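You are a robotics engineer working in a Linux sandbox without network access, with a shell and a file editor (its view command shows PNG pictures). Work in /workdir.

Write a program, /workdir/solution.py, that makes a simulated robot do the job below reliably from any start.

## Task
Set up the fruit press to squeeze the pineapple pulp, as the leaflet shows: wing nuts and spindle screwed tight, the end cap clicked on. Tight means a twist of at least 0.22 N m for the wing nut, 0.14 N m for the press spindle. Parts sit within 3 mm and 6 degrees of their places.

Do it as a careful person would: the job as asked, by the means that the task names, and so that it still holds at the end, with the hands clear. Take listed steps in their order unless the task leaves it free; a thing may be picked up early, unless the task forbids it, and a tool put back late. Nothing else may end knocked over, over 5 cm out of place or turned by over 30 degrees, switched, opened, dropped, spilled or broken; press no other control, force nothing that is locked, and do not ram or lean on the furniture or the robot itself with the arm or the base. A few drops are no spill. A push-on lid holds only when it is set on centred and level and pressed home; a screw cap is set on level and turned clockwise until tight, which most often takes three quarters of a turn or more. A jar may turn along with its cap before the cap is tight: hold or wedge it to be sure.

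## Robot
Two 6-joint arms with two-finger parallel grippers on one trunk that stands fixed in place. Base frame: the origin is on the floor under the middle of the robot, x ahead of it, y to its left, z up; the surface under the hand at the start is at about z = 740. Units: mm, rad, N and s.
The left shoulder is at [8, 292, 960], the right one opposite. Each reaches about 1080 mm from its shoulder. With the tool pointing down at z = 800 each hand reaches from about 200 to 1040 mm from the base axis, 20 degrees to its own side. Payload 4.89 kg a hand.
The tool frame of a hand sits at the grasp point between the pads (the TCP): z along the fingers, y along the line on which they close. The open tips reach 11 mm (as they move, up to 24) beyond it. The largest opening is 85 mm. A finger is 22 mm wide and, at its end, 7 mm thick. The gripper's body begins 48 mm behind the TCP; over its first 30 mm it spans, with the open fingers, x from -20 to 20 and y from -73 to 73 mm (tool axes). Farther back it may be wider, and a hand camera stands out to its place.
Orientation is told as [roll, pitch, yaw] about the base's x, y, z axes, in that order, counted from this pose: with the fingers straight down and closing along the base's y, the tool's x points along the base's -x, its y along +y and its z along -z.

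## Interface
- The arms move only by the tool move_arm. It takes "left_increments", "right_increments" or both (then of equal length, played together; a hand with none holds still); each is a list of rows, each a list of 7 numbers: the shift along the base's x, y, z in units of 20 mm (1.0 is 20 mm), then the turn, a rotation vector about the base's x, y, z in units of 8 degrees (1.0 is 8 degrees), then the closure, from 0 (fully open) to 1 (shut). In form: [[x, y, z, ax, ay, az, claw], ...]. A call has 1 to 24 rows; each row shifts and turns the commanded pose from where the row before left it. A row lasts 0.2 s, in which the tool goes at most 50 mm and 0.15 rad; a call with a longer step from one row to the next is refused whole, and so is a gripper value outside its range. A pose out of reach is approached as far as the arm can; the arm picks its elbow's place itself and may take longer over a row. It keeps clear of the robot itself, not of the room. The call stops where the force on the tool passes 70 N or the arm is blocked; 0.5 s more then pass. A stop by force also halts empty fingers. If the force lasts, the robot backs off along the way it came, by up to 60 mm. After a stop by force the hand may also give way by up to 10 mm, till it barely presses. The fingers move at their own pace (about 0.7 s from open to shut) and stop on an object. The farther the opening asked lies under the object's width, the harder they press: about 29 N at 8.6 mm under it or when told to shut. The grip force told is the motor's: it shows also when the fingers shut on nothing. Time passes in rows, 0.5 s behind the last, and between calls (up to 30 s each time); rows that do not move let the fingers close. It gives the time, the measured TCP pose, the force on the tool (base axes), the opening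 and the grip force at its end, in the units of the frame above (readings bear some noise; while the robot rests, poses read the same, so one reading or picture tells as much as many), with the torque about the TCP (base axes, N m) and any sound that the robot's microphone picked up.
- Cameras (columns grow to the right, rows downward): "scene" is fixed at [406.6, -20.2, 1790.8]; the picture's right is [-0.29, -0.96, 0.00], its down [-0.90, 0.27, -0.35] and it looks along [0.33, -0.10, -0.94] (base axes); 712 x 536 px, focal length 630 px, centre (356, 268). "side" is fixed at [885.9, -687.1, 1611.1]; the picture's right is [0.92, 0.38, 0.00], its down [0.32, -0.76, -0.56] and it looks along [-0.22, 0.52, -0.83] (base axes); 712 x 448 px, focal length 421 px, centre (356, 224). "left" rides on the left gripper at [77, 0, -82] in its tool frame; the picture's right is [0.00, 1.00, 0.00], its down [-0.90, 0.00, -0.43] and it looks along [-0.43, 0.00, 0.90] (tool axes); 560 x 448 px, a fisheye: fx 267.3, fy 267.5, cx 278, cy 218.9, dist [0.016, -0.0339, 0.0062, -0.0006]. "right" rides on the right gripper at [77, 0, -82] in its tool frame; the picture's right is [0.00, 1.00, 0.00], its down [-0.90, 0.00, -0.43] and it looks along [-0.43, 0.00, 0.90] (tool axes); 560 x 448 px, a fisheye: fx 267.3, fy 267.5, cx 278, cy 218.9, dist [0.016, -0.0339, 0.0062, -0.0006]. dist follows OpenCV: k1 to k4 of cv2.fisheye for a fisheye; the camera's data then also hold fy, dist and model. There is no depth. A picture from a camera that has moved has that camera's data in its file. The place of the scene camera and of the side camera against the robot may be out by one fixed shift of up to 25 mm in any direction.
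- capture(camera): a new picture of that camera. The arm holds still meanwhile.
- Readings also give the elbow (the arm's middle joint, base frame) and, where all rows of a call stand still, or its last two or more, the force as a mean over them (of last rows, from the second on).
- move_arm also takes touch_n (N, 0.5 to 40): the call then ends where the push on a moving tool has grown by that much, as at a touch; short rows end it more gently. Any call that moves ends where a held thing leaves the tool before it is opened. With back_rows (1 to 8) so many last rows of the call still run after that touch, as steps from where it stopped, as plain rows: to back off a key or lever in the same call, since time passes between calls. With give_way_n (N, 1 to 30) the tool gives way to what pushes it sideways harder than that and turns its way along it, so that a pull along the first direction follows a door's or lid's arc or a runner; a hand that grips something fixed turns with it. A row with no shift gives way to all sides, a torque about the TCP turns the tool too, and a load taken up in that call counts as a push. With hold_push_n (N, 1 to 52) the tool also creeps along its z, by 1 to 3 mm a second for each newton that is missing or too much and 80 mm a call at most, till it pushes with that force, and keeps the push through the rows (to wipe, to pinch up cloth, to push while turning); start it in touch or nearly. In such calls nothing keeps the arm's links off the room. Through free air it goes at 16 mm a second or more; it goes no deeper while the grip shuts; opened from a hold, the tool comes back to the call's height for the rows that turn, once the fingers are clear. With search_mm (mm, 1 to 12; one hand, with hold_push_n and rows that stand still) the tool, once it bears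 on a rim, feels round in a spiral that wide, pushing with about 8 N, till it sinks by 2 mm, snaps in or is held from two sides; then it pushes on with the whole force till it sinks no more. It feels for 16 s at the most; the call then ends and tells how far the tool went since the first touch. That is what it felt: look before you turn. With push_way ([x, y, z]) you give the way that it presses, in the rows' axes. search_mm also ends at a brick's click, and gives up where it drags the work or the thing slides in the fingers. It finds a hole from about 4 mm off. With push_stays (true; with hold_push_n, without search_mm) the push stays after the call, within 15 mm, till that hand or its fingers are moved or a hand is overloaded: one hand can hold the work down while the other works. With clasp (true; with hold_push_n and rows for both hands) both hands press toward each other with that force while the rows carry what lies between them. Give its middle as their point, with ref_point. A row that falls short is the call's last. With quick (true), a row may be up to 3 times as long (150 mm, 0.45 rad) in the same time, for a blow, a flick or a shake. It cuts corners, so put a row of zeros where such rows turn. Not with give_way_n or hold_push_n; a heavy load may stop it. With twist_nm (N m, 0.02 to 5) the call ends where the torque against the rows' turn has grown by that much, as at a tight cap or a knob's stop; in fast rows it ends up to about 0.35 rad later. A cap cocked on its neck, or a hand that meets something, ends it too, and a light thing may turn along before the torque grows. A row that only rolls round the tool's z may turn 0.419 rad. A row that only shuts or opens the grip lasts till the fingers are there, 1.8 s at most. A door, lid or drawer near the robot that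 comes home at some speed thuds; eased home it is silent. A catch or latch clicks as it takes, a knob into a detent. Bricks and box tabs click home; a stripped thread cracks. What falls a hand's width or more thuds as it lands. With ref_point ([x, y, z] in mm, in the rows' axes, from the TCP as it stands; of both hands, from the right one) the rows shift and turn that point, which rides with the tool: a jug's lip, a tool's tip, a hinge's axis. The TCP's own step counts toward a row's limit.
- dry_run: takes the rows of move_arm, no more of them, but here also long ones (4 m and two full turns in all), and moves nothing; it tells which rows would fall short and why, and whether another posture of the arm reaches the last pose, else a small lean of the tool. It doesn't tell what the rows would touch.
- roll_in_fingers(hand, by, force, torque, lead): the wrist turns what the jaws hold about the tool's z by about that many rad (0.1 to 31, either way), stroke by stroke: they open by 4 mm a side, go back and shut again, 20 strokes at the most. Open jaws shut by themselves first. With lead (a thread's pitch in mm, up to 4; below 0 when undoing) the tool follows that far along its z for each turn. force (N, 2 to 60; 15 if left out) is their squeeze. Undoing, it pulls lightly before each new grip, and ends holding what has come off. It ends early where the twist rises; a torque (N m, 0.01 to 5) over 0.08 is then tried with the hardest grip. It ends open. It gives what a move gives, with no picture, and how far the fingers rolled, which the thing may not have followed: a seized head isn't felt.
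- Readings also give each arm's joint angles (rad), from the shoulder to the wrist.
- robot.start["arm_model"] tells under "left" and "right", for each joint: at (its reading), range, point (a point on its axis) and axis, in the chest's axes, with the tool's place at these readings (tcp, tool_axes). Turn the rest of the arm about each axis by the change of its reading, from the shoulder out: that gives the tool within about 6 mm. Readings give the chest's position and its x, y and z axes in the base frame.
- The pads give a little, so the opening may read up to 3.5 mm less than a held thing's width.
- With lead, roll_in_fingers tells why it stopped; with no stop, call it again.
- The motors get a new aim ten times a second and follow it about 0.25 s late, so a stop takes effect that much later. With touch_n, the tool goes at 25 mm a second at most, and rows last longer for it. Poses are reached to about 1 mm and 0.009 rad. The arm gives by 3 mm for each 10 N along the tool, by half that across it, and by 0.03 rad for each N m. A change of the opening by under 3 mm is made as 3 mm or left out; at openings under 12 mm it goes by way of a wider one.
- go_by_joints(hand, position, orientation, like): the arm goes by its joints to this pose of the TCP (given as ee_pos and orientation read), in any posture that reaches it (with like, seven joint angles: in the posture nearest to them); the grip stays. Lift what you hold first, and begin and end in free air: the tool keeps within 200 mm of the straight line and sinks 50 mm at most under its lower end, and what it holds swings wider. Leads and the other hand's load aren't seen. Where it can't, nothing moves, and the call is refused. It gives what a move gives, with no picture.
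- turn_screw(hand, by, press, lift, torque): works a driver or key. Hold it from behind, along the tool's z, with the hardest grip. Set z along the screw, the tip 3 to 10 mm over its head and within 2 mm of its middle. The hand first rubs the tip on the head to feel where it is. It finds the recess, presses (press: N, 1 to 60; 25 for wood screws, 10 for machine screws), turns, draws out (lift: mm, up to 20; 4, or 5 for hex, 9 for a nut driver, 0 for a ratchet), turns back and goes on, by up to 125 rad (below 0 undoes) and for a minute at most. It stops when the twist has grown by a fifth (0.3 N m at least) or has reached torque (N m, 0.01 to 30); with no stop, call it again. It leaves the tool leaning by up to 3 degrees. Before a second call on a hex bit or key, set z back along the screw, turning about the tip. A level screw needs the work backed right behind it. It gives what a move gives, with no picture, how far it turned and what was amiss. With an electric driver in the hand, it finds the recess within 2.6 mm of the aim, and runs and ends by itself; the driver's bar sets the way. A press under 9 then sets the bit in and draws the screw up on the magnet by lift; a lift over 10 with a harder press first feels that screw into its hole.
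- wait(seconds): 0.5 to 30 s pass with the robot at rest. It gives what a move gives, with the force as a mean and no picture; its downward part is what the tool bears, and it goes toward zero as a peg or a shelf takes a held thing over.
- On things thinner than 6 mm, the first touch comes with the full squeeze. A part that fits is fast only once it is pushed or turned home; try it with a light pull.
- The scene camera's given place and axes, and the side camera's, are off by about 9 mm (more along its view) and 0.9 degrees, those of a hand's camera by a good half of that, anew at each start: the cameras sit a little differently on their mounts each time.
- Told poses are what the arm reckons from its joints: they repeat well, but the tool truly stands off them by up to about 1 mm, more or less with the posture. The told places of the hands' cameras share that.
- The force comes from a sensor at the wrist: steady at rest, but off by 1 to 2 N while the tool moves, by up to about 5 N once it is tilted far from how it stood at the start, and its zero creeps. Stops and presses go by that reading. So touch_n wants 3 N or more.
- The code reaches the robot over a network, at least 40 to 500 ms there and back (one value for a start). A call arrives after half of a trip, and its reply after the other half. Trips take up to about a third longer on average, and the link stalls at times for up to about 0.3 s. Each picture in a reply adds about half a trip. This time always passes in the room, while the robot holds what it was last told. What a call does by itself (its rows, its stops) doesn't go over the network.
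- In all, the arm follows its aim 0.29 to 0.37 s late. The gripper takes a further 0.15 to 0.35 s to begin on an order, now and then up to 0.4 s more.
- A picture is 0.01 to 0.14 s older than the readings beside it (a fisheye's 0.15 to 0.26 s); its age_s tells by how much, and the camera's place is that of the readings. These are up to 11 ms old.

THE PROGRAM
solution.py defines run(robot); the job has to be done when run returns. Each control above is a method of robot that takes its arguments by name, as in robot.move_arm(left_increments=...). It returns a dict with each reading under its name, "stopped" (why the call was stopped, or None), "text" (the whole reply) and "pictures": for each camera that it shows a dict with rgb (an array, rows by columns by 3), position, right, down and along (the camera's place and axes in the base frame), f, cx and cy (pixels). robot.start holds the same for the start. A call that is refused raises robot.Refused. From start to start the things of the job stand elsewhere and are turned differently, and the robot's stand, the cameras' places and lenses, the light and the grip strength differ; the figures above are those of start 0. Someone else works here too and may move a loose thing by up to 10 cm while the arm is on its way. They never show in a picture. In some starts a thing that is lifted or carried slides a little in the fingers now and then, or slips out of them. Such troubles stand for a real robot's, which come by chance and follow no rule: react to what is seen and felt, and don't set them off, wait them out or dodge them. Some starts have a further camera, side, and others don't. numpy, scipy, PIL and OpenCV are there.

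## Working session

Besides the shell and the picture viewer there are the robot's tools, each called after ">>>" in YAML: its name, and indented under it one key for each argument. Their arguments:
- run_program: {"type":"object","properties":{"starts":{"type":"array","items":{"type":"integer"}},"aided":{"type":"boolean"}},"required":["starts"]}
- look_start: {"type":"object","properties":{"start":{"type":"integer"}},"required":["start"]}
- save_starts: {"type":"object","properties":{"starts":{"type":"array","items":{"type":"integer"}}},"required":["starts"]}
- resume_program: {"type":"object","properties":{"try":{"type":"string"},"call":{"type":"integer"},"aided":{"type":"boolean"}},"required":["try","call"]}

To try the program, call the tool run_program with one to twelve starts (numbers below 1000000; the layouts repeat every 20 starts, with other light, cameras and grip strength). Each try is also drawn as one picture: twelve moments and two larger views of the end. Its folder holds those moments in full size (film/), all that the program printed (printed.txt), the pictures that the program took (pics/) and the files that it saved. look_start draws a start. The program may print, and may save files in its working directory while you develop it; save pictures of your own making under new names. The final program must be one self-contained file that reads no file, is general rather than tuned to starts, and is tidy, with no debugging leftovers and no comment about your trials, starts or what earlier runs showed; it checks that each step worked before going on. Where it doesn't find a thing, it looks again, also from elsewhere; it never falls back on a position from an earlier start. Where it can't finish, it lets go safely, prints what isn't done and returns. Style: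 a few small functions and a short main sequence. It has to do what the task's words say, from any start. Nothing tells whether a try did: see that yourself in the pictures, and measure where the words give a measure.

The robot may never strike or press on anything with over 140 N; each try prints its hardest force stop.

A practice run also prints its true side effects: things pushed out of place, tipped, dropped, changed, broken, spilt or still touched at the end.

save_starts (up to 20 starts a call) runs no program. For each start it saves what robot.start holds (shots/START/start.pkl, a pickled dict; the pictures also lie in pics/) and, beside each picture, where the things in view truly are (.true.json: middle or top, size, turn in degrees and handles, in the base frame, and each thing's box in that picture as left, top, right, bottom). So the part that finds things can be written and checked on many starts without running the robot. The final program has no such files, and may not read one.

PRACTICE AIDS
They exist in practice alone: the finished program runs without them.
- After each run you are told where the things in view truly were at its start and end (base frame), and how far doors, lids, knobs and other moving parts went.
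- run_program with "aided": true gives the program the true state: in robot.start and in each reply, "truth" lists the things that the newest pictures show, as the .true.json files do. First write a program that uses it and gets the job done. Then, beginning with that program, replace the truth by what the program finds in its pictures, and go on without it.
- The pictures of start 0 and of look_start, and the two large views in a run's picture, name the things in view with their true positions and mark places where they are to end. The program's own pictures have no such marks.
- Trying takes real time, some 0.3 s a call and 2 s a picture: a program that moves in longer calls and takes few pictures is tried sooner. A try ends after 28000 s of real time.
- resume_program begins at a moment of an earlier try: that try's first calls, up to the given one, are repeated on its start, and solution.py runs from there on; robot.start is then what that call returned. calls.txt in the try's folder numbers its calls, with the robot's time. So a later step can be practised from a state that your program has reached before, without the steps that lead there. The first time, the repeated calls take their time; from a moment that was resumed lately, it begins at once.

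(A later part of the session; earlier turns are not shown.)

```bash
cd /workdir && cat src/a_head.py src/b_parts.py
```

```text
"""Sets up the fruit press in the order of its leaflet.

A pose is [x, y, z, roll, pitch, yaw] in mm and degrees, in the base frame. A part's own frame
stands at the middle of its foot. A hand's own frame stands at the TCP, with z up the wrist, y along
the closing line and x pointing away from the hand camera.
"""
from dataclasses import dataclass, field

import cv2
import numpy as np
from scipy.optimize import least_squares
from scipy.spatial.transform import Rotation

TABLE = 740.0


class Trouble(Exception):
    """A step did not work out."""


# ---------------------------------------------------------------- poses

def pose(x=0.0, y=0.0, z=0.0, roll=0.0, pitch=0.0, yaw=0.0):
    return np.array([x, y, z, roll, pitch, yaw], float)


def axes(q):
    (cr, cp, cy), (sr, sp, sy) = np.cos(np.radians(q[3:])), np.sin(np.radians(q[3:]))
    return np.array([[cy * cp, cy * sp * sr - sy * cr, cy * sp * cr + sy * sr],
                     [sy * cp, sy * sp * sr + cy * cr, sy * sp * cr - cy * sr],
                     [-sp, cp * sr, cp * cr]])


def angles(m):
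    return np.degrees([np.arctan2(m[2, 1], m[2, 2]), -np.arcsin(m[2, 0]), np.arctan2(m[1, 0], m[0, 0])])


def carried(q, points):
    """Points given in the frame q, in the base frame."""
    return np.asarray(points, float) @ axes(q).T + q[:3]


def compose(a, b):
    return np.r_[carried(a, b[:3]), angles(axes(a) @ axes(b))]


def inverse(q):
    return np.r_[-q[:3] @ axes(q), angles(axes(q).T)]


def wrap(angle, period=360.0):
    return (angle + period / 2) % period - period / 2


def apart(a, b):
    """Level distance between two poses."""
    return np.hypot(*(a[:2] - b[:2]))


# ---------------------------------------------------------------- the parts

NEAR, FAR = 1, -1


def ring(radius, z, x=0.0, y=0.0, thick=0.0, half=0, arc=(0, 360)):
    """Edge samples: place, direction, radius of the rounding, and whether only one half is seen."""
    count = int(np.clip(radius * 3, 16, 90) * (arc[1] - arc[0]) / 360)
    a = np.radians(arc[0] + (np.arange(count) + 0.5) / count * (arc[1] - arc[0]))
    cos, sin, one = np.cos(a), np.sin(a), np.ones(count)
    return np.c_[x + radius * cos, y + radius * sin, z * one, -sin, cos, 0 * one, thick * one, half * one]


def line(a, b, thick=0.0):
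    a, way = np.array(a, float), np.subtract(b, a)
    count = int(np.clip(np.linalg.norm(way) / 2, 5, 40))
    share = (np.arange(count)[:, None] + 0.5) / count
    return np.c_[a + way * share, np.tile([*way / np.linalg.norm(way), thick, 0], (count, 1))]


def rod(radius, low, high, x=0.0, y=0.0):
    return np.vstack([line((x, y, low), (x, y, high), side * radius) for side in (-1, 1)])


def path(z, *corners):
    return np.vstack([line((*a, z), (*b, z)) for a, b in zip(corners, corners[1:])])


def oblong(a, b, z):
    return path(z, (-a, -b), (a, -b), (a, b), (-a, b), (-a, -b))


def moved(edges, q):
    return np.c_[carried(q, edges[:, :3]), edges[:, 3:6] @ axes(q).T, edges[:, 6:]]


@dataclass
class Grip:
    """Where the fingers take a part, in its own frame."""
    width: float                # of the part between the pads
    gap: float                  # opening on the way to it
    height: float               # at which the pads' middle line meets it
    floor: float                # lowest that a fingertip may go
    spots: tuple = tuple((0, 0, yaw) for yaw in range(0, 360, 15))
    squeeze: float = 12.0       # opening asked, under the width


@dataclass(eq=False)
class Part:
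    name: str
    outline: list               # edges that are seen from above
    blocks: list                # x, y, half length, half width, corner radius, top
    period: float = 0           # turn after which it looks the same; 0 if it is round
    grip: Grip = None
    holds: list = field(default_factory=list)       # parts that lie ready on it, with their poses

    @property
    def edges(self):
        return np.vstack(self.outline + [moved(part.edges, q) for part, q in self.holds])


def on_wall(radius, turns):
    return tuple((radius * np.sin(np.radians(t)), -radius * np.cos(np.radians(t)), t + flip)
                 for t in turns for flip in (0, 180))


ALONG = ((0, 0, 0), (0, 0, 180))
ACROSS = tuple((0, 0, yaw) for yaw in (90, -90, 80, -80, 100, -100))
PADS = np.vstack([line(np.multiply(a, (1, side, 1)), np.multiply(b, (1, side, 1))) for side in (-1, 1) for a, b in (
    ((-11, 44.3, -6), (-11, 44.3, 22)), ((10.2, 42.5, -8), (10.2, 42.5, 18)), ((-8, 42.5, -10.6), (8, 42.5, -10.6)),
    ((-11, 44.5, -8), (-11, 48, -8)), ((-11, 49.4, -6), (-11, 49.4, 0)))])
FRAME = Part("frame",
             [oblong(109.3, 69.2, 69), path(3, (-36.3, -90), (-36.3, -137.3), (36.3, -137.3), (36.3, -90)), ring(27, 9, y=-104),
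              *[edge for x in (-90, 90) for edge in (rod(7.2, 80, 195, x), rod(4, 206, 232, x), ring(3, 236, x),
                                                     ring(7.5, 200, x), ring(11.2, 70.3, x))],
              *[ring(3.2, 76, x, y) for x in (-49.5, 49.5) for y in (-49.5, 49.5)]],
             [(0, 0, 111, 70, 0, 69), (90, 0, 0, 0, 8, 240), (-90, 0, 0, 0, 8, 240)], 360)
GLASS = Part("glass", [ring(27, 50), ring(24, 50), ring(20.5, 5.3)], [(0, 0, 0, 0, 27, 50)], 0, Grip(54, 78, 42, 24))
PAN = Part("pan",
           [ring(65, 26, arc=(-78, 258)), ring(62, 26, arc=(-78, 258)),
            *[line((x, -68, 17.5), (x, -95, 17.5)) for x in (-13.4, -10.7, 10.7, 13.4)]],
           [(0, 0, 0, 0, 65, 26), (0, -80, 12, 17, 0, 18)], 360,
           Grip(3, 15, 18, 10, on_wall(63.5, (180, 158, -158, 28, -28))))
PULP = Part("pulp", [ring(23.7, 30.4, thick=4, half=FAR), ring(24.1, 7.4, thick=4, half=NEAR)],
            [(0, 0, 0, 0, 29, 36)], 0, Grip(58, 76, 20, 9, squeeze=4))
SLEEVE = Part("sleeve", [ring(40, 70), ring(36.9, 70), rod(40.3, 5, 65)], [(0, 0, 0, 0, 40, 70)], 0, Grip(80, 85, 59, 46))
PISTON = Part("piston", [ring(35.3, 7.5), ring(12.5, 45.3), rod(13, 12, 42)],
              [(0, 0, 0, 0, 36, 8), (0, 0, 0, 0, 13, 46)], 0, Grip(26, 44, 37, 26))
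BAR = Part("crossbar", [oblong(107.8, 15.7, 17.6), ring(14, 24), ring(6.5, 24), ring(4.8, 17.6, -90), ring(4.8, 17.6, 90)],
           [(0, 0, 108, 16, 0, 18), (0, 0, 0, 0, 14, 24)], 180, Grip(32, 48, 10, 2.5, ALONG))
WASHER = Part("washer", [ring(12, 4.2), ring(4.3, 4.2)], [(0, 0, 0, 0, 12, 4)], 0, Grip(24, 38, 2, -1.5, ACROSS))
NUT = Part("wing nut",
           [ring(9, 11), ring(4, 11), *[line((x * 12, y, 19), (x * 20, y, 19)) for x in (-1, 1) for y in (-2, 2)]],
           [(0, 0, 17, 0, 4, 21), (0, 0, 0, 0, 9, 11)], 180, Grip(18, 34, 7, 2.5, ALONG))
SPINDLE = Part("spindle", [ring(14.7, 84.2), rod(15, 66, 84), rod(5.9, 88, 100), rod(3.9, 103, 110), ring(3, 112)],
               [(0, 0, 0, 0, 6, 112), (0, 0, 0, 0, 15, 85)], 0, Grip(30, 48, 76, 66))
WHEEL = Part("wheel", [ring(41.2, 6.6, thick=5.2), ring(41.2, 6.6, thick=-5.2), ring(13, 16.4), ring(6.3, 16.4)],
             [(0, 0, 0, 0, 47, 16)], 0, Grip(26, 40, 13, 9))
CAP = Part("cap", [ring(6, 19), rod(10.3, 1, 12), ring(10.3, 14.7, half=FAR), ring(10.3, 0, half=NEAR)],
           [(0, 0, 0, 0, 11, 19)], 0, Grip(21, 36, 11, 4))

SAUCER = Part("saucer", [ring(55, 15)], [(0, 0, 0, 0, 55, 16)], 0, holds=[(PULP, pose(z=5))])
BLOCK = Part("block", [oblong(30, 30, 45)], [(0, 0, 30, 30, 0, 45)], 90, holds=[(SPINDLE, pose(z=5))])
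BOARD = Part("board", [oblong(125, 35, 8)], [(0, 0, 125, 35, 0, 8)], 360,
             holds=[(WASHER, pose(-100, 0, 16)), (WASHER, pose(-50, 0, 16)), (NUT, pose(5, 0, 8, yaw=90)),
                    (NUT, pose(55, 0, 8, yaw=90)), (CAP, pose(102, 0, 8))])


def obstacles(things):
    """Upright blocks (x, y, cos, sin, half length, half width, radius, foot, top) of (part, pose) pairs."""
    return np.array([(*carried(q, (x, y, 0))[:2], *axes(q)[:2, 0], a, b, r, q[2], q[2] + top)
                     for part, q in things for x, y, a, b, r, top in part.blocks]).reshape(-1, 9)


def outside(blocks, x, y):
    """Level distance of the places x, y from each block; below 0 within its outline."""
    bx, by, cos, sin, a, b, r = blocks.T[:7]
    along, across = abs((x - bx) * cos + (y - by) * sin) - a, abs((y - by) * cos - (x - bx) * sin) - b
    return np.hypot(np.maximum(along, 0), np.maximum(across, 0)) + np.minimum(np.maximum(along, across), 0) - r


@dataclass
class Step:
    part: Part
    support: Part
    seat: np.ndarray            # the part's pose in the support's frame
    lead: float                 # how far the part slides down before it sits
    short: float = 3.0          # if it stops this far over its seat or less, it has not caught on a rim
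    thread: float = 0.0         # the last stretch of the lead, which it is screwed down
    pitch: float = 0.0
    torque: float = 0.0


STEPS = [Step(GLASS, FRAME, pose(0, -104, 6), 4, short=2),
         Step(PAN, FRAME, pose(z=70), 8),
         Step(PULP, PAN, pose(z=4), 8, short=7),
         Step(SLEEVE, PAN, pose(z=4), 38),
         Step(PISTON, SLEEVE, pose(z=36), 34, short=7),
         Step(BAR, FRAME, pose(z=200), 36),
         *[Step(WASHER, FRAME, pose(x, 0, 218), 18, short=6) for x in (-90, 90)],
         *[Step(NUT, FRAME, pose(x, 0, 222), 14, thread=9, pitch=1.25, torque=0.36) for x in (-90, 90)],
         Step(SPINDLE, BAR, pose(z=-42), 66, thread=10, pitch=1.75, torque=0.25),
         Step(WHEEL, SPINDLE, pose(z=84.5), 28),
         Step(CAP, SPINDLE, pose(z=101), 11)]
```

```bash
cd /workdir && cat src/c_vision.py src/d_hand.py
```

```text
# ---------------------------------------------------------------- seeing

def fingertip(opening):
    """How far the fingers reach beyond the TCP."""
    return np.sqrt(57.15 ** 2 - (opening / 2 - 5) ** 2) - 32.1


def corners(xs, ys, zs):
    return np.array([(x, y, z) for x in xs for y in ys for z in zs], float)


class View:
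    """A picture from a hand camera, with what the fingers hide masked out."""

    def __init__(self, picture, hand, q, opening):
        self.picture, self.hand, self.q = picture, hand, q
        self.blocks = obstacles([])
        self.rgb = picture["rgb"].astype(np.float32)
        self.told = Rotation.from_matrix(np.array([picture[way] for way in ("right", "down", "along")]).T).as_matrix()
        rows, columns = np.indices(self.rgb.shape[:2])
        self.free = (np.hypot(columns - picture["cx"], rows - picture["cy"]) < 272).astype(np.uint8)
        self.free[:3] = self.free[362:] = 0
        y, z = opening / 2, -fingertip(opening)
        for side in (-1, 1):
            self.hide(carried(q, corners((-12, 12), (side * (y - 1), side * (y + 14)), (z - 1, z + 40))))
            self.hide(carried(q, np.vstack([corners((-19, 19), (side * (y - 1), side * (y + 34)), (z + 38,)),
                                            corners((-21, 21), (side * 5, side * 76), (70,))])))

    def hide(self, points):
        cv2.fillConvexPoly(self.free, cv2.convexHull(np.round(self.project(points)).astype(np.int32)), 0)

    @property
    def eye(self):
        return self.picture["position"] + self.told @ self.hand.mount[:3]

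    def project(self, points):
        v = (points - self.eye) @ (self.told @ axes(self.hand.mount))
        off_axis = np.hypot(v[..., 0], v[..., 1]) + 1e-9
        angle = np.arctan2(off_axis, v[..., 2])
        bent = angle * np.polyval([*self.picture["dist"][::-1], 1], np.minimum(angle, 1.4) ** 2)
        focal = self.picture["f"], self.picture["fy"]
        return v[..., :2] * (bent / off_axis)[..., None] * focal + (self.picture["cx"], self.picture["cy"])

    def outline(self, edges):
        """Where the edges lie in space, with round things' outlines as this camera sees them."""
        aside = np.cross(edges[:, 3:6], self.eye - edges[:, :3])
        return edges[:, :3] + aside * (edges[:, 6] / (np.linalg.norm(aside, axis=1) + 1e-9))[:, None]

    def covered(self, points):
        """Which of the points have a block in front of them. Wide round blocks are open at the top."""
        (x, y, z), (radius, foot, top) = points.T[:, :, None], self.blocks.T[6:]
        way = np.clip((np.linspace(foot, top, 8)[:, None] - z) / (self.eye[2] - z), 0, 1)
        crossed = outside(self.blocks, x + way * (self.eye[0] - x), y + way * (self.eye[1] - y)) < 1
        gap = outside(self.blocks, x, y)
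        behind = np.where((gap > 2.5) | (z < foot - 1), crossed.any(0), (gap < -2.5) & (radius > 30) & ~crossed[-1])
        return (behind & (z < top - 1)).any(1)

    def sample(self, image, pixels):
        return cv2.remap(image, pixels.astype(np.float32), None, cv2.INTER_LINEAR)


def grain(views, xs, ys, z):
    """Edge directions (doubled angles) on a level plane, as a mean over the views."""
    plane = np.dstack([*np.meshgrid(xs, ys), np.full((len(ys), len(xs)), z)])
    total, weights = 0, 0.3
    for view in views:
        pixels = view.project(plane)
        flat = cv2.GaussianBlur(view.sample(view.rgb, pixels), (0, 0), 0.7)
        slope = (cv2.Sobel(flat, -1, 1, 0) + 1j * cv2.Sobel(flat, -1, 0, 1)) / 8
        doubled = (slope ** 2).sum(2)
        steep = (view.eye[2] - z) / np.linalg.norm(plane - view.eye, axis=2)
        weight = cv2.erode(view.sample(view.free, pixels), np.ones((3, 3))) * np.clip(4 * steep - 2, 0, 1)
        total, weights = total + weight * doubled / (abs(doubled) + 40), weights + weight
    return total / weights


def search(views, part, near, spread, cell, yaws, count=1):
    """The best places for the part's level edges within spread of the pose near, best first."""
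    edges = part.edges[part.edges[:, 5] == 0]
    edges = np.c_[edges[:, :3] + edges[:, 6:7] * np.cross(edges[:, 3:6], (0, 0, 1)), edges[:, 3:]]
    size = np.linalg.norm(edges[:, :2], axis=1).max()
    xs, ys = (near[i] + cell * (np.arange(n) - n // 2)
              for i, n in enumerate(cv2.getOptimalDFTSize(int(2 * (s + size) / cell) + 4) for s in spread))
    fields = {z: np.fft.fft2(grain(views, xs, ys, near[2] + z)) for z in set(edges[:, 2])}
    best, best_yaw = np.full((len(ys), len(xs)), -1.0), np.zeros((len(ys), len(xs)))
    for yaw in yaws:
        turned, spectrum = moved(edges, pose(yaw=yaw)), 0
        for z, field in fields.items():
            x, y, _, dx, dy = turned[edges[:, 2] == z, :5].T
            stencil = np.zeros(field.shape, np.complex64)
            np.add.at(stencil, (np.round(y / cell).astype(int), np.round(x / cell).astype(int)), -(dx + 1j * dy) ** 2)
            spectrum = spectrum + field * np.fft.fft2(stencil).conj()
        score = np.fft.ifft2(spectrum).real / len(edges)
        best_yaw[score > best] = yaw
        best = np.maximum(best, score)
    x, y = np.meshgrid(xs, ys)
    best[(abs(x - near[0]) > spread[0]) | (abs(y - near[1]) > spread[1])] = -1
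    found = []
    for _ in range(count):
        at = np.unravel_index(best.argmax(), best.shape)
        found.append((best[at], pose(x[at], y[at], near[2], yaw=best_yaw[at])))
        best[np.hypot(x - x[at], y - y[at]) < max(size / 2, 10)] = -1
    return found


def trace(view, edges, width):
    """For each edge sample, the picture's edge within width pixels: place, normal, seen at all, found."""
    points = view.outline(edges)
    pixels = view.project(points)
    along = view.project(points + 0.1 * edges[:, 3:6]) - pixels
    along /= np.linalg.norm(along, axis=1)[:, None] + 1e-9
    normal = np.c_[along[:, 1], -along[:, 0]]
    steps = np.arange(-width - 0.75, width + 0.76, 0.25)
    across = pixels[:, None] + normal[:, None] * steps[:, None]
    before, middle, after = (view.sample(view.rgb, across + k * along[:, None]) for k in (-1, 0, 1))
    profile = (before + middle + after) / 3
    slope = np.linalg.norm(profile[:, 4:] - profile[:, :-4], axis=2)
    lengthwise = np.linalg.norm(after - before, axis=2)[:, 3:-3] / 2
    left, here, right, steps = slope[:, :-2], slope[:, 1:-1], slope[:, 2:], steps[3:-3]
    peak = (here > left) & (here >= right) & (here > 5) & (here > 1.5 * lengthwise)
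    merit = peak * np.sqrt(np.minimum(here, 50)) * np.exp(-0.5 * (steps / width) ** 2)
    at = np.arange(len(edges)), merit.argmax(1)
    shift = steps[at[1]] + 0.125 * (left[at] - right[at]) / np.minimum(left[at] - 2 * here[at] + right[at], -1e-6) * peak[at]
    facing = (np.cross(edges[:, 3:6], (0, 0, 1)) * (view.eye - points)).sum(1)
    seen = (view.sample(view.free, across).min(1) > 0) & (facing * edges[:, 7] >= 0) & ~view.covered(points)
    return pixels + normal * shift[:, None], normal, seen, seen & peak[at]


def misfits(views, edges, traces):
    return np.concatenate([((view.project(view.outline(edges)) - pixels) * normal).sum(1)[found]
                           for view, (pixels, normal, _, found) in zip(views, traces)])


def refine(views, edges, q, leeway, widths=(4, 2.5, 1.5, 1.5)):
    """Fits the edges to the views, from the pose q. Gives the pose and the share of edges that agree.

    The leeway tells how far q may be off, along and about its own axes.
    """
    spans = np.diag(leeway)[np.flatnonzero(leeway)]
    x = np.zeros(len(spans))

    def placed(x):
        return moved(edges, compose(q, x @ spans))

    for width in widths:
        traces = [trace(view, placed(x), width) for view in views]
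        fit = least_squares(lambda x: np.r_[misfits(views, placed(x), traces), 0.3 * x], x,
                            loss="cauchy", f_scale=width / 4, max_nfev=12)
        x = fit.x
    seen = sum(t[2].sum() for t in traces)
    return compose(q, x @ spans), (abs(fit.fun[:-len(x)]) < 0.8).sum() / max(seen, 0.3 * len(edges))


def locate(views, part, near, spread, turn=180, least=0.6, avoid=()):
    """The pose of an upright part within spread mm and turn degrees of near, or None."""
    size = np.linalg.norm(part.edges[:, :2], axis=1).max()
    spread = np.broadcast_to(spread, 2)
    cell = float(np.clip(max(size / 80, spread.max() / 100), 1, 2))
    turn = min(turn, part.period / 2)
    yaws = near[5] + np.linspace(-turn, turn, 2 * int(np.radians(turn) * size / cell / 2 + 0.9) + 1)
    places = search(views, part, near, spread, cell, yaws, 1 if spread.max() < 20 else 4)
    fits = [(score, *refine(views, part.edges, q, (3, 3, 0, 0, 0, 3 * (part.period > 0)))) for score, q in places
            if all(apart(q, other) > 20 for other in avoid)]
    _, q, share = max(fits, key=lambda fit: fit[0] + fit[2], default=(0, None, 0))
    return q if share >= least else None


def calibrate(hand, views, frame):
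    """Finds how the hand's camera sits on its mount from views of the frame. Gives the frame's pose."""
    edges, leeway = FRAME.edges, np.array([8, 8, 8, 1, 1, 1])
    guesses = [search([view], FRAME, frame, (20, 20), 2.5, frame[5] + np.arange(-3, 4, 1.5))[0][1] for view in views]
    guesses = [refine([view], edges, q, (5, 5, 5, 0, 0, 2))[0] for view, q in zip(views, guesses)]
    traces = [trace(view, moved(edges, q), 2) for view, q in zip(views, guesses)]

    def residuals(x):
        hand.mount = x[:6] * leeway
        return np.r_[misfits(views, moved(edges, frame + pose(x[6], x[7], yaw=x[8])), traces), 0.3 * x[:6]]

    x = np.r_[hand.mount / leeway, 0, 0, 0]
    for width in (4, 2.5, 2, 1.5, 1.5):
        x = least_squares(residuals, x, loss="cauchy", f_scale=width / 4, max_nfev=15).x
        residuals(x)
        found = frame + pose(x[6], x[7], yaw=x[8])
        traces = [trace(view, moved(edges, found), min(width, 2.5)) for view in views]
    return found


def find_pads(hand, views):
    """How the open fingers stand off the told TCP. They are what all the views have in common."""
    common = np.median([view.rgb for view in views], axis=0)
    view = View({**views[0].picture, "rgb": common}, hand, views[0].q, 85)
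    view.free[:] = 1
    q, _ = refine([view], PADS, view.q, (2, 2, 1, 0, 0, 0), (6, 4, 2.5, 1.5, 1.5))
    return compose(hand.offset, compose(inverse(view.q), q))


# ---------------------------------------------------------------- arms

class Hand:
    def __init__(self, robot, name):
        self.robot, self.name = robot, name
        self.side = 1 if name == "left" else -1
        self.shoulder = np.array([60.0, 420.0 * self.side, 960.0])
        self.reply = robot.start
        self.asked = 85.0
        self.mount = pose()             # how the camera sits off its told place
        self.offset = pose()            # how the middle of the pads stands off the told TCP
        self.load = self.hold = None    # the thing in the fingers, and its pose in the hand's frame

    def read(self, what):
        return np.array(self.reply[f"{self.name}_{what}"], float)

    @property
    def pose(self):
        return self.unwound(compose(np.r_[self.read("ee_pos"), np.degrees(self.read("orientation"))], self.offset))

    def heading(self, point):
        """Direction of the arm's plane when its wrist is over the point."""
        x, y = point[:2] - self.shoulder[:2]
        return np.degrees(np.arctan2(y, x) + self.side * np.arcsin(134 / max(np.hypot(x, y), 135)))

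    def unwound(self, q):
        """The same pose, with the yaw inside the range of the last joint."""
        return np.r_[q[:5], self.heading(q) + wrap(q[5] - self.heading(q))]

    def joints(self, q):
        """Middle of the wrist and the forearm's end, for a hand at q."""
        up = axes(q)[:, 2]
        wrist = q[:3] + 242 * up
        turn = np.radians(self.heading(wrist))
        across = np.array([-np.sin(turn), np.cos(turn), 0])
        out = np.cross(across, up)
        return wrist, wrist - 100 * out / np.linalg.norm(out) + 134 * self.side * across

    def slack(self, q):
        """Reach that is left over at q."""
        return 816 - np.linalg.norm(self.joints(q)[1] - self.shoulder)

    def raised(self, q, z):
        """q at the height z, drawn towards the shoulder as far as the reach demands."""
        q = np.r_[q[:2], z, q[3:]]
        inward = (self.shoulder[:2] - q[:2]) / apart(self.shoulder, q)
        for _ in range(3):
            q[:2] += inward * max(0, 8 - self.slack(q))
        return q

    def play(self, poses, rest=0, **options):
        """Runs the rows that lead along the poses. Tells why it stopped, if it did."""
        claw = float(np.clip(1 - self.asked / 85, 0, 1))
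        rows = []
        for a, b in zip(poses, poses[1:]):
            turn = Rotation.from_matrix(axes(b) @ axes(a).T).as_rotvec(degrees=True)
            shift = carried(b, -self.offset[:3]) - carried(a, -self.offset[:3])
            rows.append([*(shift / 20).tolist(), *(turn / 8).tolist(), claw])
        rows += [[0.0] * 6 + [claw]] * rest
        for i in range(0, len(rows), 24):
            self.reply = self.robot.move_arm(**{f"{self.name}_increments": rows[i:i + 24]}, **options)
            if self.reply["stopped"]:
                break
        return self.reply["stopped"]

    def move(self, *goals, step=40.0, turn=8.0, rest=1, **options):
        """Goes through the goals on straight lines, by at most step mm and turn degrees a row."""
        poses = [self.pose]
        for goal in goals:
            way = goal - poses[-1]
            rows = int(np.ceil(max(np.linalg.norm(way[:3]) / step, np.linalg.norm(way[3:]) / turn, 1)))
            poses += list(np.linspace(poses[-1], goal, rows + 1)[1:])
        return self.play(poses, rest, **options)

    def go(self, *goals, **options):
        """A move through free air, which has to arrive."""
        stopped = self.move(*goals, **options)
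        miss = self.pose - goals[-1]
        if stopped or np.linalg.norm(miss[:3]) > 4 or np.abs(wrap(miss[3:])).max() > 3:
            raise Trouble(f"the {self.name} hand did not arrive ({stopped or 'out of reach'})")

    def grip(self, opening):
        self.asked = opening
        self.play([], rest=1)
        return self.read("opening")

    def look(self):
        picture = self.robot.capture(camera=self.name)["pictures"][self.name]
        return View(picture, self, self.pose, self.read("opening"))

    def take(self, thing, hold):
        self.load, self.hold = thing, hold

    def check_load(self):
        if abs(self.read("opening") - self.load.part.grip.width) > min(3.5, self.load.part.grip.width - 1.2):
            name, self.load = self.load.part.name, None
            raise Trouble(f"the {name} has slipped out of the fingers")

    def release(self, opening):
        self.load.q, self.load = compose(self.pose, self.hold), None
        self.grip(opening)

    def back_off(self, rise):
        self.move(self.raised(self.pose, self.pose[2] + rise / 2), self.raised(self.pose, self.pose[2] + rise), step=15, rest=2)

    def way_up(self, q, height):
        levels = np.linspace(q[2], max(height, q[2]), 5)
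        return [q] + [self.raised(q, z) for z in levels[1:] if z > q[2] + 1]

    def travel(self, goal, height):
        """To the goal, by way of the height unless it lies nearly straight above or below."""
        way = self.way_up(self.pose, height)[1:] + self.way_up(goal, height)[::-1]
        near = apart(self.pose, goal) < 15 and abs(self.pose[3:] - goal[3:]).max() < 10
        self.go(*([goal] if near else way), rest=2)
```

```bash
cd /workdir && cat src/e_plan.py src/f_bench.py
```

```text
# ---------------------------------------------------------------- choosing a grasp

def hand_balls(opening):
    """Balls (x, y, z, radius) that cover the gripper and its camera."""
    y, z = opening / 2, -fingertip(opening)
    finger = [(4, y + 6, z + 7, 7), (-4, y + 6, z + 7, 7), (0, y + 6, z + 24, 11),
              (0, y + 20, z + 55, 15), (0, 54, 72, 18), (0, 15, 70, 22)]
    mirrored = [(bx, -by, bz, r) for bx, by, bz, r in finger]
    return np.array(finger + mirrored + [(40, 0, 98, 24), (0, 0, 128, 44), (-81, 0, 96, 23)])


def beside(blocks, q):
    """The blocks that stand beside a part at q, and neither under it nor on its axis."""
    return blocks[(blocks[:, 8] > q[2] + 3) & (np.hypot(*(blocks[:, :2] - q[:2]).T) > 6)]


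def gaps(hand, q, balls, blocks):
    """Free distance from each ball of the hand and the arm's end to the nearest block."""
    wrist, forearm = hand.joints(q)
    back = (hand.shoulder - forearm) / np.linalg.norm(hand.shoulder - forearm)
    arm = [wrist, (wrist + forearm) / 2, forearm, forearm + 100 * back, forearm + 200 * back]
    x, y, z = np.vstack([carried(q, balls[:, :3]), arm]).T[:, :, None]
    distance = np.hypot(np.maximum(outside(blocks, x, y), 0), np.maximum(z - blocks[:, 8], 0))
    return distance.min(1, initial=999) - np.r_[balls[:, 3], [55] * len(arm)]


def awkwardness(hand, q, rise, balls, blocks):
    """Cost of coming straight down to q from rise above it."""
    twist = abs(q[5] - hand.heading(q))
    cost = twist / 90 + 1000 * (twist > 160) + max(0, 22 - hand.slack(q + pose(z=rise))) ** 2 / 10
    if cost < 1000:
        for via in hand.way_up(q, 1040)[:4]:
            cost += (np.maximum(0, 14 - gaps(hand, via, balls, blocks)) ** 2).sum() / 40
    return cost


def grasp(grip, spot, lean):
    """The hand's pose in the part's frame."""
    sin, cos = np.sin(np.radians(lean)), np.cos(np.radians(lean))
    beyond = (grip.height - grip.floor - 11 * abs(sin)) / cos
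    return compose(pose(spot[0], spot[1], grip.height, 0, -lean, spot[2]), pose(z=fingertip(grip.width) - beyond))


def stroke(step, lean):
    """How far one stroke turns a screwed part. A leaning hand keeps its reach only over a short one."""
    return 0 if not step.thread else 90 if lean else step.part.period or 300


def swung(q, centre, angle):
    """The pose q, turned about the upright line through centre."""
    return np.r_[carried(pose(*centre[:3], yaw=angle), q[:3] - centre[:3]), q[3:5], q[5] + angle]


def grasp_options(hand, lean, step, start, seat, blocks):
    """Yields the cost, the hand's pose on the part, and the part's final yaw for each way to do the step."""
    part, balls = step.part, hand_balls(step.part.grip.gap)
    any_yaw = part.period == 0 or step.thread
    at_start, at_seat = beside(blocks, start), beside(blocks, seat)
    grasps = [grasp(part.grip, spot, lean) for spot in part.grip.spots]
    picks = sorted(((awkwardness(hand, hand.unwound(compose(start, g)), 45, balls, at_start), i)
                    for i, g in enumerate(grasps)))
    for cost, i in picks[:1 if any_yaw else None]:
        for yaw in seat[5] + np.arange(0, 360, 15 if any_yaw else part.period):
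            q = hand.unwound(compose(np.r_[seat[:5], yaw], grasps[i]))
            costs = [awkwardness(hand, q, step.lead + 8, balls, at_seat)]
            if step.thread:
                costs += [awkwardness(hand, swung(q, seat, -stroke(step, lean) * share), 12, balls, at_seat)
                          for share in (0.5, 1)]
            yield cost + max(costs), grasps[i], yaw


def choose_grasp(hands, step, start, seat, blocks):
    """The hand, its pose on the part, and the part's final yaw. The hand leans only to gain reach or room."""
    best = (np.inf,)
    for lean in (0, 8, -8, 15, -15, 22, -22, 28, -28):
        toll = 4 + abs(lean) / 4 if lean else 0
        for hand in hands:
            for cost, g, yaw in grasp_options(hand, lean, step, start, seat, blocks) if toll < best[0] else ():
                crossing = 2 * (hand.side * start[1] < 0)
                best = min(best, (cost + toll + crossing, hand, g, yaw), key=lambda option: option[0])
    if best[0] > 300:
        raise Trouble(f"no hand can bring the {step.part.name} to its place")
    return best[1:]


# ---------------------------------------------------------------- what lies where

@dataclass(eq=False)
class Thing:
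    part: Part
    q: np.ndarray
    fitted: bool = False


class Bench:
    """The two hands, and the things as they were last seen."""

    def __init__(self, robot):
        self.robot = robot
        self.hands = [Hand(robot, "left"), Hand(robot, "right")]
        self.things = []

    def first(self, part, fitted):
        return next(thing for thing in self.things if thing.part is part and thing.fitted == fitted)

    def seat(self, step):
        return compose(self.first(step.support, True).q, step.seat)

    def blocks(self, but=None):
        return obstacles([(thing.part, thing.q) for thing in self.things if thing is not but])

    def headroom(self, hand):
        """Height at which the hand and its load pass over everything."""
        top = max([TABLE + 240] + [thing.q[2] + block[5] for thing in self.things for block in thing.part.blocks
                                   if thing is not hand.load])
        return max(TABLE + 300, top + 12 + (28 if hand.load is None else max(28, -hand.hold[2])))

    def travel(self, hand, goal):
        """Takes the hand to the goal, with the other one out of the way."""
        for other in self.hands:
            if other is not hand:
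                self.park(other)
        hand.travel(goal, self.headroom(hand))

    def park(self, hand):
        spot = pose(430, 480 * hand.side, TABLE + 340)
        if apart(hand.pose, spot) > 10:
            hand.travel(spot, self.headroom(hand))

    def look(self, hand):
        view = hand.look()
        view.blocks = self.blocks(hand.load)
        return view

    def look_from(self, hand, q):
        self.travel(hand, hand.raised(q, self.headroom(hand)))
        return self.look(hand)

    def look_around(self, hand, place, offset=25):
        """Views of a place from three sides."""
        turns = hand.heading(place) + np.array([-120, 0, 120])
        return [self.look_from(hand, compose(pose(*place[:2], yaw=turn), pose(x=offset))) for turn in turns]

    def scan(self, hand, yaw=0):
        """Views of the hand's half of the table."""
        return [self.look_from(hand, pose(x, y * hand.side, yaw=yaw * hand.side))
                for x, y in ((540, 400), (790, 400), (790, 120), (540, 120))]

    def find_frame(self, hand):
        """Finds the frame and calibrates the hand's camera on it. Gives its pose and all views taken."""
        for yaw in (0, -70, 70):
            views = self.scan(hand, yaw)
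            _, rough = search(views, FRAME, pose(700, 0, TABLE), (300, 330), 4, np.arange(0, 360, 3))[0]
            close = self.look_around(hand, rough)
            frame = calibrate(hand, close + [view for view in views if apart(view.q, rough) < 330], rough)
            if locate(close, FRAME, frame, 3, 1, least=0.5) is not None:
                hand.offset = find_pads(hand, views + close)
                return frame, views + close
        raise Trouble("the frame is not to be seen")

    def survey(self):
        (_, views), (frame, more) = (self.find_frame(hand) for hand in self.hands)
        self.things = [Thing(FRAME, frame, True)]
        missing, views = [GLASS, PAN, SAUCER, SLEEVE, PISTON, BAR, BOARD, BLOCK, WHEEL], views + more
        for yaw in (-70, 70, None):
            for part in list(missing):
                q = locate(views, part, pose(690, -50, TABLE), (350, 620), least=0.55)
                if q is not None:
                    missing.remove(part)
                    self.things += [Thing(part, q)] + [Thing(held, compose(q, at)) for held, at in part.holds]
            if not missing or yaw is None:
                break
            views = [view for hand in self.hands for view in self.scan(hand, yaw)]
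        if missing:
            raise Trouble("not to be seen: " + ", ".join(part.name for part in missing))

    def find_again(self, hand, thing):
        """Looks for a thing that is not where it was: near by at first, then all over the table."""
        others = [other.q for other in self.things if other is not thing and other.part.grip and not other.fitted]
        for wide in (False, True):
            views = [v for h in self.hands for v in self.scan(h, -70)] if wide else self.look_around(hand, thing.q)
            for z in dict.fromkeys([thing.q[2], TABLE]):
                near, spread = (pose(690, -50, z), (350, 620)) if wide else (pose(*thing.q[:2], z), 140)
                q = locate(views, thing.part, near, spread, avoid=others)
                if q is not None:
                    thing.q = q
                    return
        raise Trouble(f"the {thing.part.name} is not to be seen")

    def remeasure(self, views, support):
        """Updates the frame, what is fitted to it, and the support. Tells whether the frame was seen."""
        frame = self.first(FRAME, True)
        q = locate(views, FRAME, frame.q, 8, 3, least=0.5)
        if q is None:
            q = locate(views, FRAME, frame.q, 130, 40, least=0.5)
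        if q is None:
            return False
        shift = compose(q, inverse(frame.q))
        for thing in self.things:
            if thing.fitted:
                thing.q = compose(shift, thing.q)
        if support is not FRAME:
            thing = self.first(support, True)
            q, share = refine(views, support.edges, thing.q, (1, 1, 0, 0, 0, 0.5 * (support.period > 0)), (2, 1.5))
            if share > 0.5 and apart(q, thing.q) < 2:
                thing.q = q
        return True
```

```bash
cd /workdir && cat src/g_steps.py dev/x_log.py dev/s.sh dev/m.sh
```

```text
# ---------------------------------------------------------------- doing a step

def pick(bench, step, thing):
    """Takes hold of the thing and lifts it. Gives the hand and the yaw that the thing is to end with."""
    grip = step.part.grip
    for _ in range(4):
        hand, on_part, yaw = choose_grasp(bench.hands, step, thing.q, bench.seat(step), bench.blocks(thing))
        hand.asked = grip.gap
        goal = hand.unwound(compose(thing.q, on_part))
        bench.travel(hand, hand.raised(goal, goal[2] + 58))
        q = locate([bench.look(hand)], step.part, thing.q, 8, 6, least=0.55)
        if q is not None:
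            break
        bench.find_again(hand, thing)
    else:
        raise Trouble(f"the {step.part.name} is not clear to see")
    thing.q, goal = q, hand.unwound(compose(q, on_part))
    hand.go(goal + pose(z=34))
    hand.move(goal, step=5, touch_n=6)
    if hand.pose[2] > goal[2] + 2:
        hand.back_off(40)
        raise Trouble(f"the fingers met something on the way to the {step.part.name}")
    if abs(hand.grip(max(0, grip.width - grip.squeeze)) - grip.width) > min(4, grip.width - 1.2):
        hand.grip(grip.gap)
        hand.back_off(58)
        raise Trouble(f"the fingers missed the {step.part.name}")
    hand.take(thing, np.r_[compose(inverse(hand.pose), q)[0], inverse(on_part)[1:]])
    hand.move(goal + pose(z=12), goal + pose(z=40), step=12, rest=0)
    return hand, yaw


def measure_hold(hand, view):
    """Sees how the load sits in the fingers, and masks it out of the view."""
    part = hand.load.part
    pads = pose(z=8 - fingertip(part.grip.width))
    edges = moved(part.edges, compose(inverse(pads), hand.hold))
    leeway = (3, 1, 3, 5, 5, 3) if part is PAN else (2, 0, 2, 0, 4, 0)
    q, share = refine([view], edges, compose(view.q, pads), leeway, (8, 4, 2.5, 1.5, 1.5))
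    if share > 0.6 and part is PAN:
        hand.hold = compose(compose(inverse(view.q), q), compose(inverse(pads), hand.hold))
    at = compose(view.q, hand.hold)
    x, y, a, b, r, top = part.blocks[0]
    rim = ring(1, 0)[:, :3]
    foot = np.sign(rim) * (a, b, 0) + rim * r + (x, y, 0)
    view.hide(carried(at, np.vstack([foot, foot + (0, 0, top)])))
    view.hide(view.outline(moved(part.edges, at)))


def aim(bench, hand, step, yaw):
    """Brings the load over its seat, looking on the way. Gives the hand's pose that seats it."""
    def goal():
        seat = bench.seat(step)
        free = step.part.period == 0 or step.thread
        turn = yaw if free else seat[5] + step.part.period * round((yaw - seat[5]) / step.part.period)
        return hand.unwound(compose(np.r_[seat[:5], turn], inverse(hand.hold)))

    views = []
    for x, y in ((30, 45), (30, -45), (80, 0), (-20, 0)):
        views.append(bench.look_from(hand, hand.unwound(compose(goal(), pose(x, y)))))
        hand.check_load()
        measure_hold(hand, views[-1])
        if len(views) > 1 and bench.remeasure(views, step.support):
            break
    else:
        raise Trouble("the frame is not clear to see")
    bench.travel(hand, hand.raised(goal(), goal()[2] + step.lead + 20))
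    hand.check_load()
    measure_hold(hand, bench.look(hand))
    return goal()


def lower(hand, goal, step):
    """Lets the load down till it sits, or till it meets its thread. Tells whether it got there."""
    hand.go(goal + pose(z=step.lead + 10), step=6)
    hand.move(goal + pose(z=step.lead + 4), step=3, touch_n=4)
    hand.move(goal - pose(z=4), step=3, touch_n=4)
    if hand.pose[2] > goal[2] + step.thread + step.short:
        hand.play([], rest=3, hold_push_n=8, search_mm=3, push_way=[0, 0, -1])
    return hand.pose[2] < goal[2] + step.thread + step.short


def twist(hand, axis):
    """Torque on the tool about the upright line through axis."""
    return hand.read("moment")[2] + np.cross(hand.pose[:3] - axis[:3], hand.read("ft_force"))[2] / 1000


def turn_about(hand, axis, angle, sink, **options):
    q, lean = hand.pose, abs(hand.pose[3:5]).max() > 3
    rows = int(np.ceil(abs(angle) / (8 if lean else 20)))
    return hand.play([swung(q, axis, angle * i / rows) - pose(z=sink * i / rows) for i in range(rows + 1)], **options)


def screw(hand, step, goal):
    """Turns the held part down its thread, stroke by stroke, and tightens it."""
    grip = step.part.grip
    angle = stroke(step, abs(goal[3:5]).max() > 5)
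    axis, first = compose(hand.pose, hand.hold), hand.pose
    turned = 0.0
    while turned < 360 * (step.thread / step.pitch + 3):
        start, idle = hand.pose, twist(hand, axis)
        push = dict(hold_push_n=4, push_way=[0, 0, -1]) if turned == 0 else {}
        stopped = turn_about(hand, axis, -angle, step.pitch * angle / 360, twist_nm=0.4 * step.torque, **push)
        while stopped and hand.pose[5] > start[5] - angle - 8:
            if twist(hand, axis) - idle > step.torque:
                return
            turn_about(hand, axis, -3, 0, rest=2)
        end = hand.pose
        turned += start[5] - end[5]
        drift = compose(start, hand.hold)[:2] / 2 + compose(end, hand.hold)[:2] / 2 - axis[:2]
        axis[:2] += drift
        hand.grip(58 if step.part is NUT else grip.gap)
        back = swung(end, compose(end, hand.hold), angle)
        back[:2] += axis[:2] - compose(back, hand.hold)[:2]
        back[2] = max(goal[2], end[2])
        turn_about(hand, axis, angle, 0)
        hand.move(back, rest=0)
        across = step.part is NUT and round(turned / 90) % 2
        hand.grip((42 if across else grip.width) - grip.squeeze)
    raise Trouble(f"the {step.part.name} does not get tight")


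def press(hand, goal):
    """Presses the cap on till it clicks."""
    for force in (15, 30, 48):
        hand.play([], rest=10, hold_push_n=force, push_way=[0, 0, -1])
        if "click" in hand.reply["text"]:
            return
    raise Trouble("the cap did not click")


def confirm(bench, hand, step, thing):
    """Looks from two places whether the thing sits where it belongs."""
    views = [bench.look(hand), bench.look_from(hand, hand.unwound(compose(hand.pose, pose(70, 30))))]
    bench.remeasure(views, step.support)
    seat = bench.seat(step)
    q = locate(views, step.part, np.r_[seat[:3], 0, 0, thing.q[5]], 8, 8, least=0.4)
    if q is None:
        raise Trouble(f"the {step.part.name} is not seen in its place")
    thing.q = q
    refine(views, step.part.edges, q, (1, 1, 2, 2, 2, step.part.period > 0))
    askew = abs(wrap(q[5] - seat[5], step.part.period)) if step.part in (PAN, BAR) else 0
    if apart(q, seat) > 2.8 or askew > 4:
        raise Trouble(f"the {step.part.name} is {apart(q, seat):.1f} mm and {askew:.0f} degrees off its place")
    thing.fitted = True


def do_step(bench, step):
    thing = bench.first(step.part, False)
    hand, yaw = pick(bench, step, thing)
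    for _ in range(3):
        goal = aim(bench, hand, step, yaw)
        if lower(hand, goal, step):
            break
        hand.back_off(step.lead + 10)
    else:
        raise Trouble(f"the {step.part.name} does not go into its place")
    if step.thread:
        screw(hand, step, goal)
    if step.part is CAP:
        press(hand, goal)
    hand.release(min(85, (42 if step.part is NUT else step.part.grip.width) + 10))
    hand.back_off(55)
    confirm(bench, hand, step, thing)


def run(robot):
    bench, todo = Bench(robot), list(STEPS)
    try:
        bench.survey()
        while todo:
            do_step(bench, todo[0])
            print(f"The {todo.pop(0).part.name} is in place.")
        for hand in bench.hands:
            bench.park(hand)
    except (Trouble, robot.Refused) as why:
        print(f"Stopped: {why}. Not done: {', '.join(step.part.name for step in todo)}.")


# ================= development logging
import pickle,traceback,builtins,os
_LOG=open('log.txt','w');_ST=dict(n=0,truth=[],t=0,pic=0,bench=None)
def log(*a): builtins.print(*a,file=_LOG,flush=True)
def _f(q,n=1): return '['+' '.join(f'{v:.{n}f}' for v in np.atleast_1d(q))+']'
_TN={'frame':'press frame','glass':'juice glass','pan':'juice pan','sleeve':'perforated sleeve','pulp':'pineapple pulp bundle','piston':'wooden piston','crossbar':'crossbar','washer':'thick washer','wheel':'hand wheel','wing nut':'wing nut','spindle':'press spindle','cap':'end cap','board':'parts board','saucer':'small saucer','block':'spindle block'}
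def _true(part,q):
    T=[t for t in _ST['truth'] if t['name']==_TN[part.name]]
    if not T: return ''
    t=min(T,key=lambda t:apart(np.array(t['centre']),q));p=pose(*t['centre'][:2],t['foot_top_z'][0],yaw=t['yaw'])
    p=compose(p,pose(y=33 if part is FRAME else 16 if part is PAN else 0))
    return f" TRUE{_f(p[[0,1,2,5]])} top{t['foot_top_z'][1]} tilt{t['tilt']}"
class _Robot:
    def __init__(s,r): s.r=r;s.start=r.start;s.Refused=r.Refused
    def capture(s,**k):
        r=s.r.capture(**k);_ST['n']+=1;_ST['truth']=r.get('truth',[]);_ST['pic']=_ST['n'];log(f"#{_ST['n']} capture {k['camera']}");return r
    def move_arm(s,**k):
        r=s.r.move_arm(**k);_ST['n']+=1;n='left' if 'left_increments' in k else 'right';rows=np.array(k[n+'_increments']);_ST['t']=r['t']
        extra=[l.replace('the commanded pose now lies on the row\'s line, as far along as the tool got','') for l in r['text'].split('\n') if not l.startswith(('left','right','chest','t:'))]
        log(f"#{_ST['n']} t{r['t']} {n[0].upper()} {len(rows)}r d{_f(rows[:,:3].sum(0)*20)} a{_f(rows[:,3:6].sum(0)*8)}",*[f'{a}={b if np.ndim(b) else round(b,2)}' for a,b in k.items() if 'incr' not in a and a!='push_way'],f"-> {_f(r[n+'_ee_pos'])}{_f(np.degrees(r[n+'_orientation']))} F{_f(r[n+'_ft_force'])} M{_f(r[n+'_moment'],2)} w{r[n+'_opening']} g{r[n+'_finger_force']}",*extra)
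        return r
def _draw(v,E,name,label):
    uv=v.project(v.outline(E));c=np.clip(np.round((uv.min(0)+uv.max(0))/2),50,500);half=float(np.clip(np.ptp(uv,axis=0).max()/2+14,45,230));z=200/half
    rgb=v.picture['rgb'][...,::-1].copy();rgb[v.free==0]=rgb[v.free==0]//4*3+np.uint8([50,0,0])
    M=np.array([[z,0,200-z*c[0]],[0,z,200-z*c[1]]]);im=cv2.warpAffine(rgb,M,(400,400),flags=cv2.INTER_CUBIC)
    uv=uv[trace(v,E,1.5)[2]]
    for p in np.clip(uv@M[:,:2].T+M[:,2],-999,999): cv2.circle(im,tuple(int(x) for x in np.round(p*8)),7,(255,0,255),-1,cv2.LINE_AA,3)
    cv2.putText(im,label,(2,14),0,.5,(255,255,0),1,cv2.LINE_AA);cv2.imwrite(name,im)
_refine=refine
def refine(views,edges,q,leeway,*a):
    r=_refine(views,edges,q,leeway,*a)
    if leeway[2:4]==(2,2): log(f'   free fit {_f(r[0])} {r[1]:.2f}')
    elif leeway[:3]==(1,1,0): log(f'   support {_f(r[0][[0,1,2,5]])} moved{_f(r[0][:2]-q[:2])} {r[1]:.2f}')
    elif leeway[:3]==(2,2,1): log(f'   pads {_f(compose(inverse(q),r[0])[:3])} {r[1]:.2f}')
    _ST['share']=r[1];_ST.setdefault('shares',[]).append(round(float(r[1]),2));_ST['last']=r;return r
_locate=locate
def locate(views,part,near,spread,*a,**k):
    _ST['shares']=[];q=_locate(views,part,near,spread,*a,**k)
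    log(f"   locate {part.name} in {len(views)} spread {spread} shares {_f(_ST['shares'],2)}",'NONE' if q is None else f'{_f(q[[0,1,2,5]])} moved{_f(np.r_[q[:2]-near[:2],wrap(q[5]-near[5])]) if np.max(spread)<200 else ""}',_true(part,near if q is None else q) if len(views)<4 else '')
    if len(views)<=2: _draw(views[-1],moved(part.edges,near if q is None else q),f"o_{_ST['pic']:03d}_{part.name[:4]}.jpg",f"{_ST['pic']} {part.name} {_ST['shares']}")
    return q
_mh=measure_hold
def measure_hold(hand,view,*a):
    h=hand.hold.copy();free=view.free.copy();part=hand.load.part
    pickle.dump(dict(part=part.name,hold=h,q=view.q,w=float(hand.read('opening')),arm=hand.name,mount=hand.mount,offset=hand.offset,pic={k:v for k,v in view.picture.items() if k!='rgb'},png=cv2.imencode('.png',view.picture['rgb'])[1],truth=_ST['truth'],things=[(t.part.name,t.q,t.fitted) for t in _ST['bench'].things]),open(f"h_{_ST['pic']:03d}.pkl",'wb'))
    try: return _mh(hand,view,*a)
    finally:
        at=compose(view.q,hand.hold);log(f"   hold {part.name} share {_ST['share']:.2f} {_f(hand.hold)} change {_f(np.r_[hand.hold[:3]-h[:3],wrap(hand.hold[3:]-h[3:])])} at{_f(at)}",_true(part,at))
        free,view.free=view.free,free;_draw(view,moved(part.edges,at),f"o_{_ST['pic']:03d}_held.jpg",f"{_ST['pic']} held {_ST['share']:.2f}");view.free=free
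_cg=choose_grasp
def choose_grasp(*a):
    r=_cg(*a);log(f"== {a[1].part.name}: {r[0].name} grasp{_f(r[1])} yaw {r[2]:.0f}");return r
_lower=lower
def lower(hand,goal,step):
    log(f"   lower {step.part.name} goal{_f(goal)} seat{_f(_ST['bench'].seat(step))}");r=_lower(hand,goal,step);log(f"   lowered {step.part.name} {r} off{_f(hand.pose-goal)}");return r
_cal=calibrate
def calibrate(hand,*a):
    r=_cal(hand,*a);log(f'   mount {hand.name} {_f(hand.mount,2)} frame{_f(r)}');return r
_binit=Bench.__init__
def _init(s,r): _binit(s,r);_ST['bench']=s
Bench.__init__=_init
def print(*a):
    log('PRINT',*a)
    if 'is in place' not in a[0]: builtins.print(f"t{_ST['t']} #{_ST['n']}",*a)
_run=run
def run(robot):
    try: _run(_Robot(robot))
    except Exception: log(traceback.format_exc());builtins.print(traceback.format_exc()[-600:])
#!/bin/sh
# compact log: s.sh RUN [from-line-pattern]
grep -v -E '^#[0-9]+ (t|capture)|in 1[0-9] spread|^   lower ' runs/$1/log.txt | sed -e 's/ in 1 spread / /' -e 's/ shares / /' -e 's/   locate/ L/' -e 's/ top[0-9.]* tilt/ t/' -e 's/ 740.0//g' -e 's/-0\.0\b/0/g' -e 's/\b0\.0\b/0/g'
#!/bin/sh
# compact move log: m.sh RUN 'pattern' N [occurrence]
awk -v p="$2" -v n="$3" -v k="${4:-1}" '$0~p{c++; if(c==k) on=n} on>0{print; on--}' runs/$1/log.txt | sed -e 's/stopped in row \([0-9]*\) ([a-z]* hand): the \([a-z]*\).*/STOP\1 \2/' -e 's/-0\.0\b/0/g' -e 's/\b0\.0\b/0/g' -e 's/ t[0-9.]* [LR] / /' -e 's/ d\[0 0 0\]//' -e 's/ a\[0 0 0\]//' -e 's/ -> //' | cut -c1-200
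```

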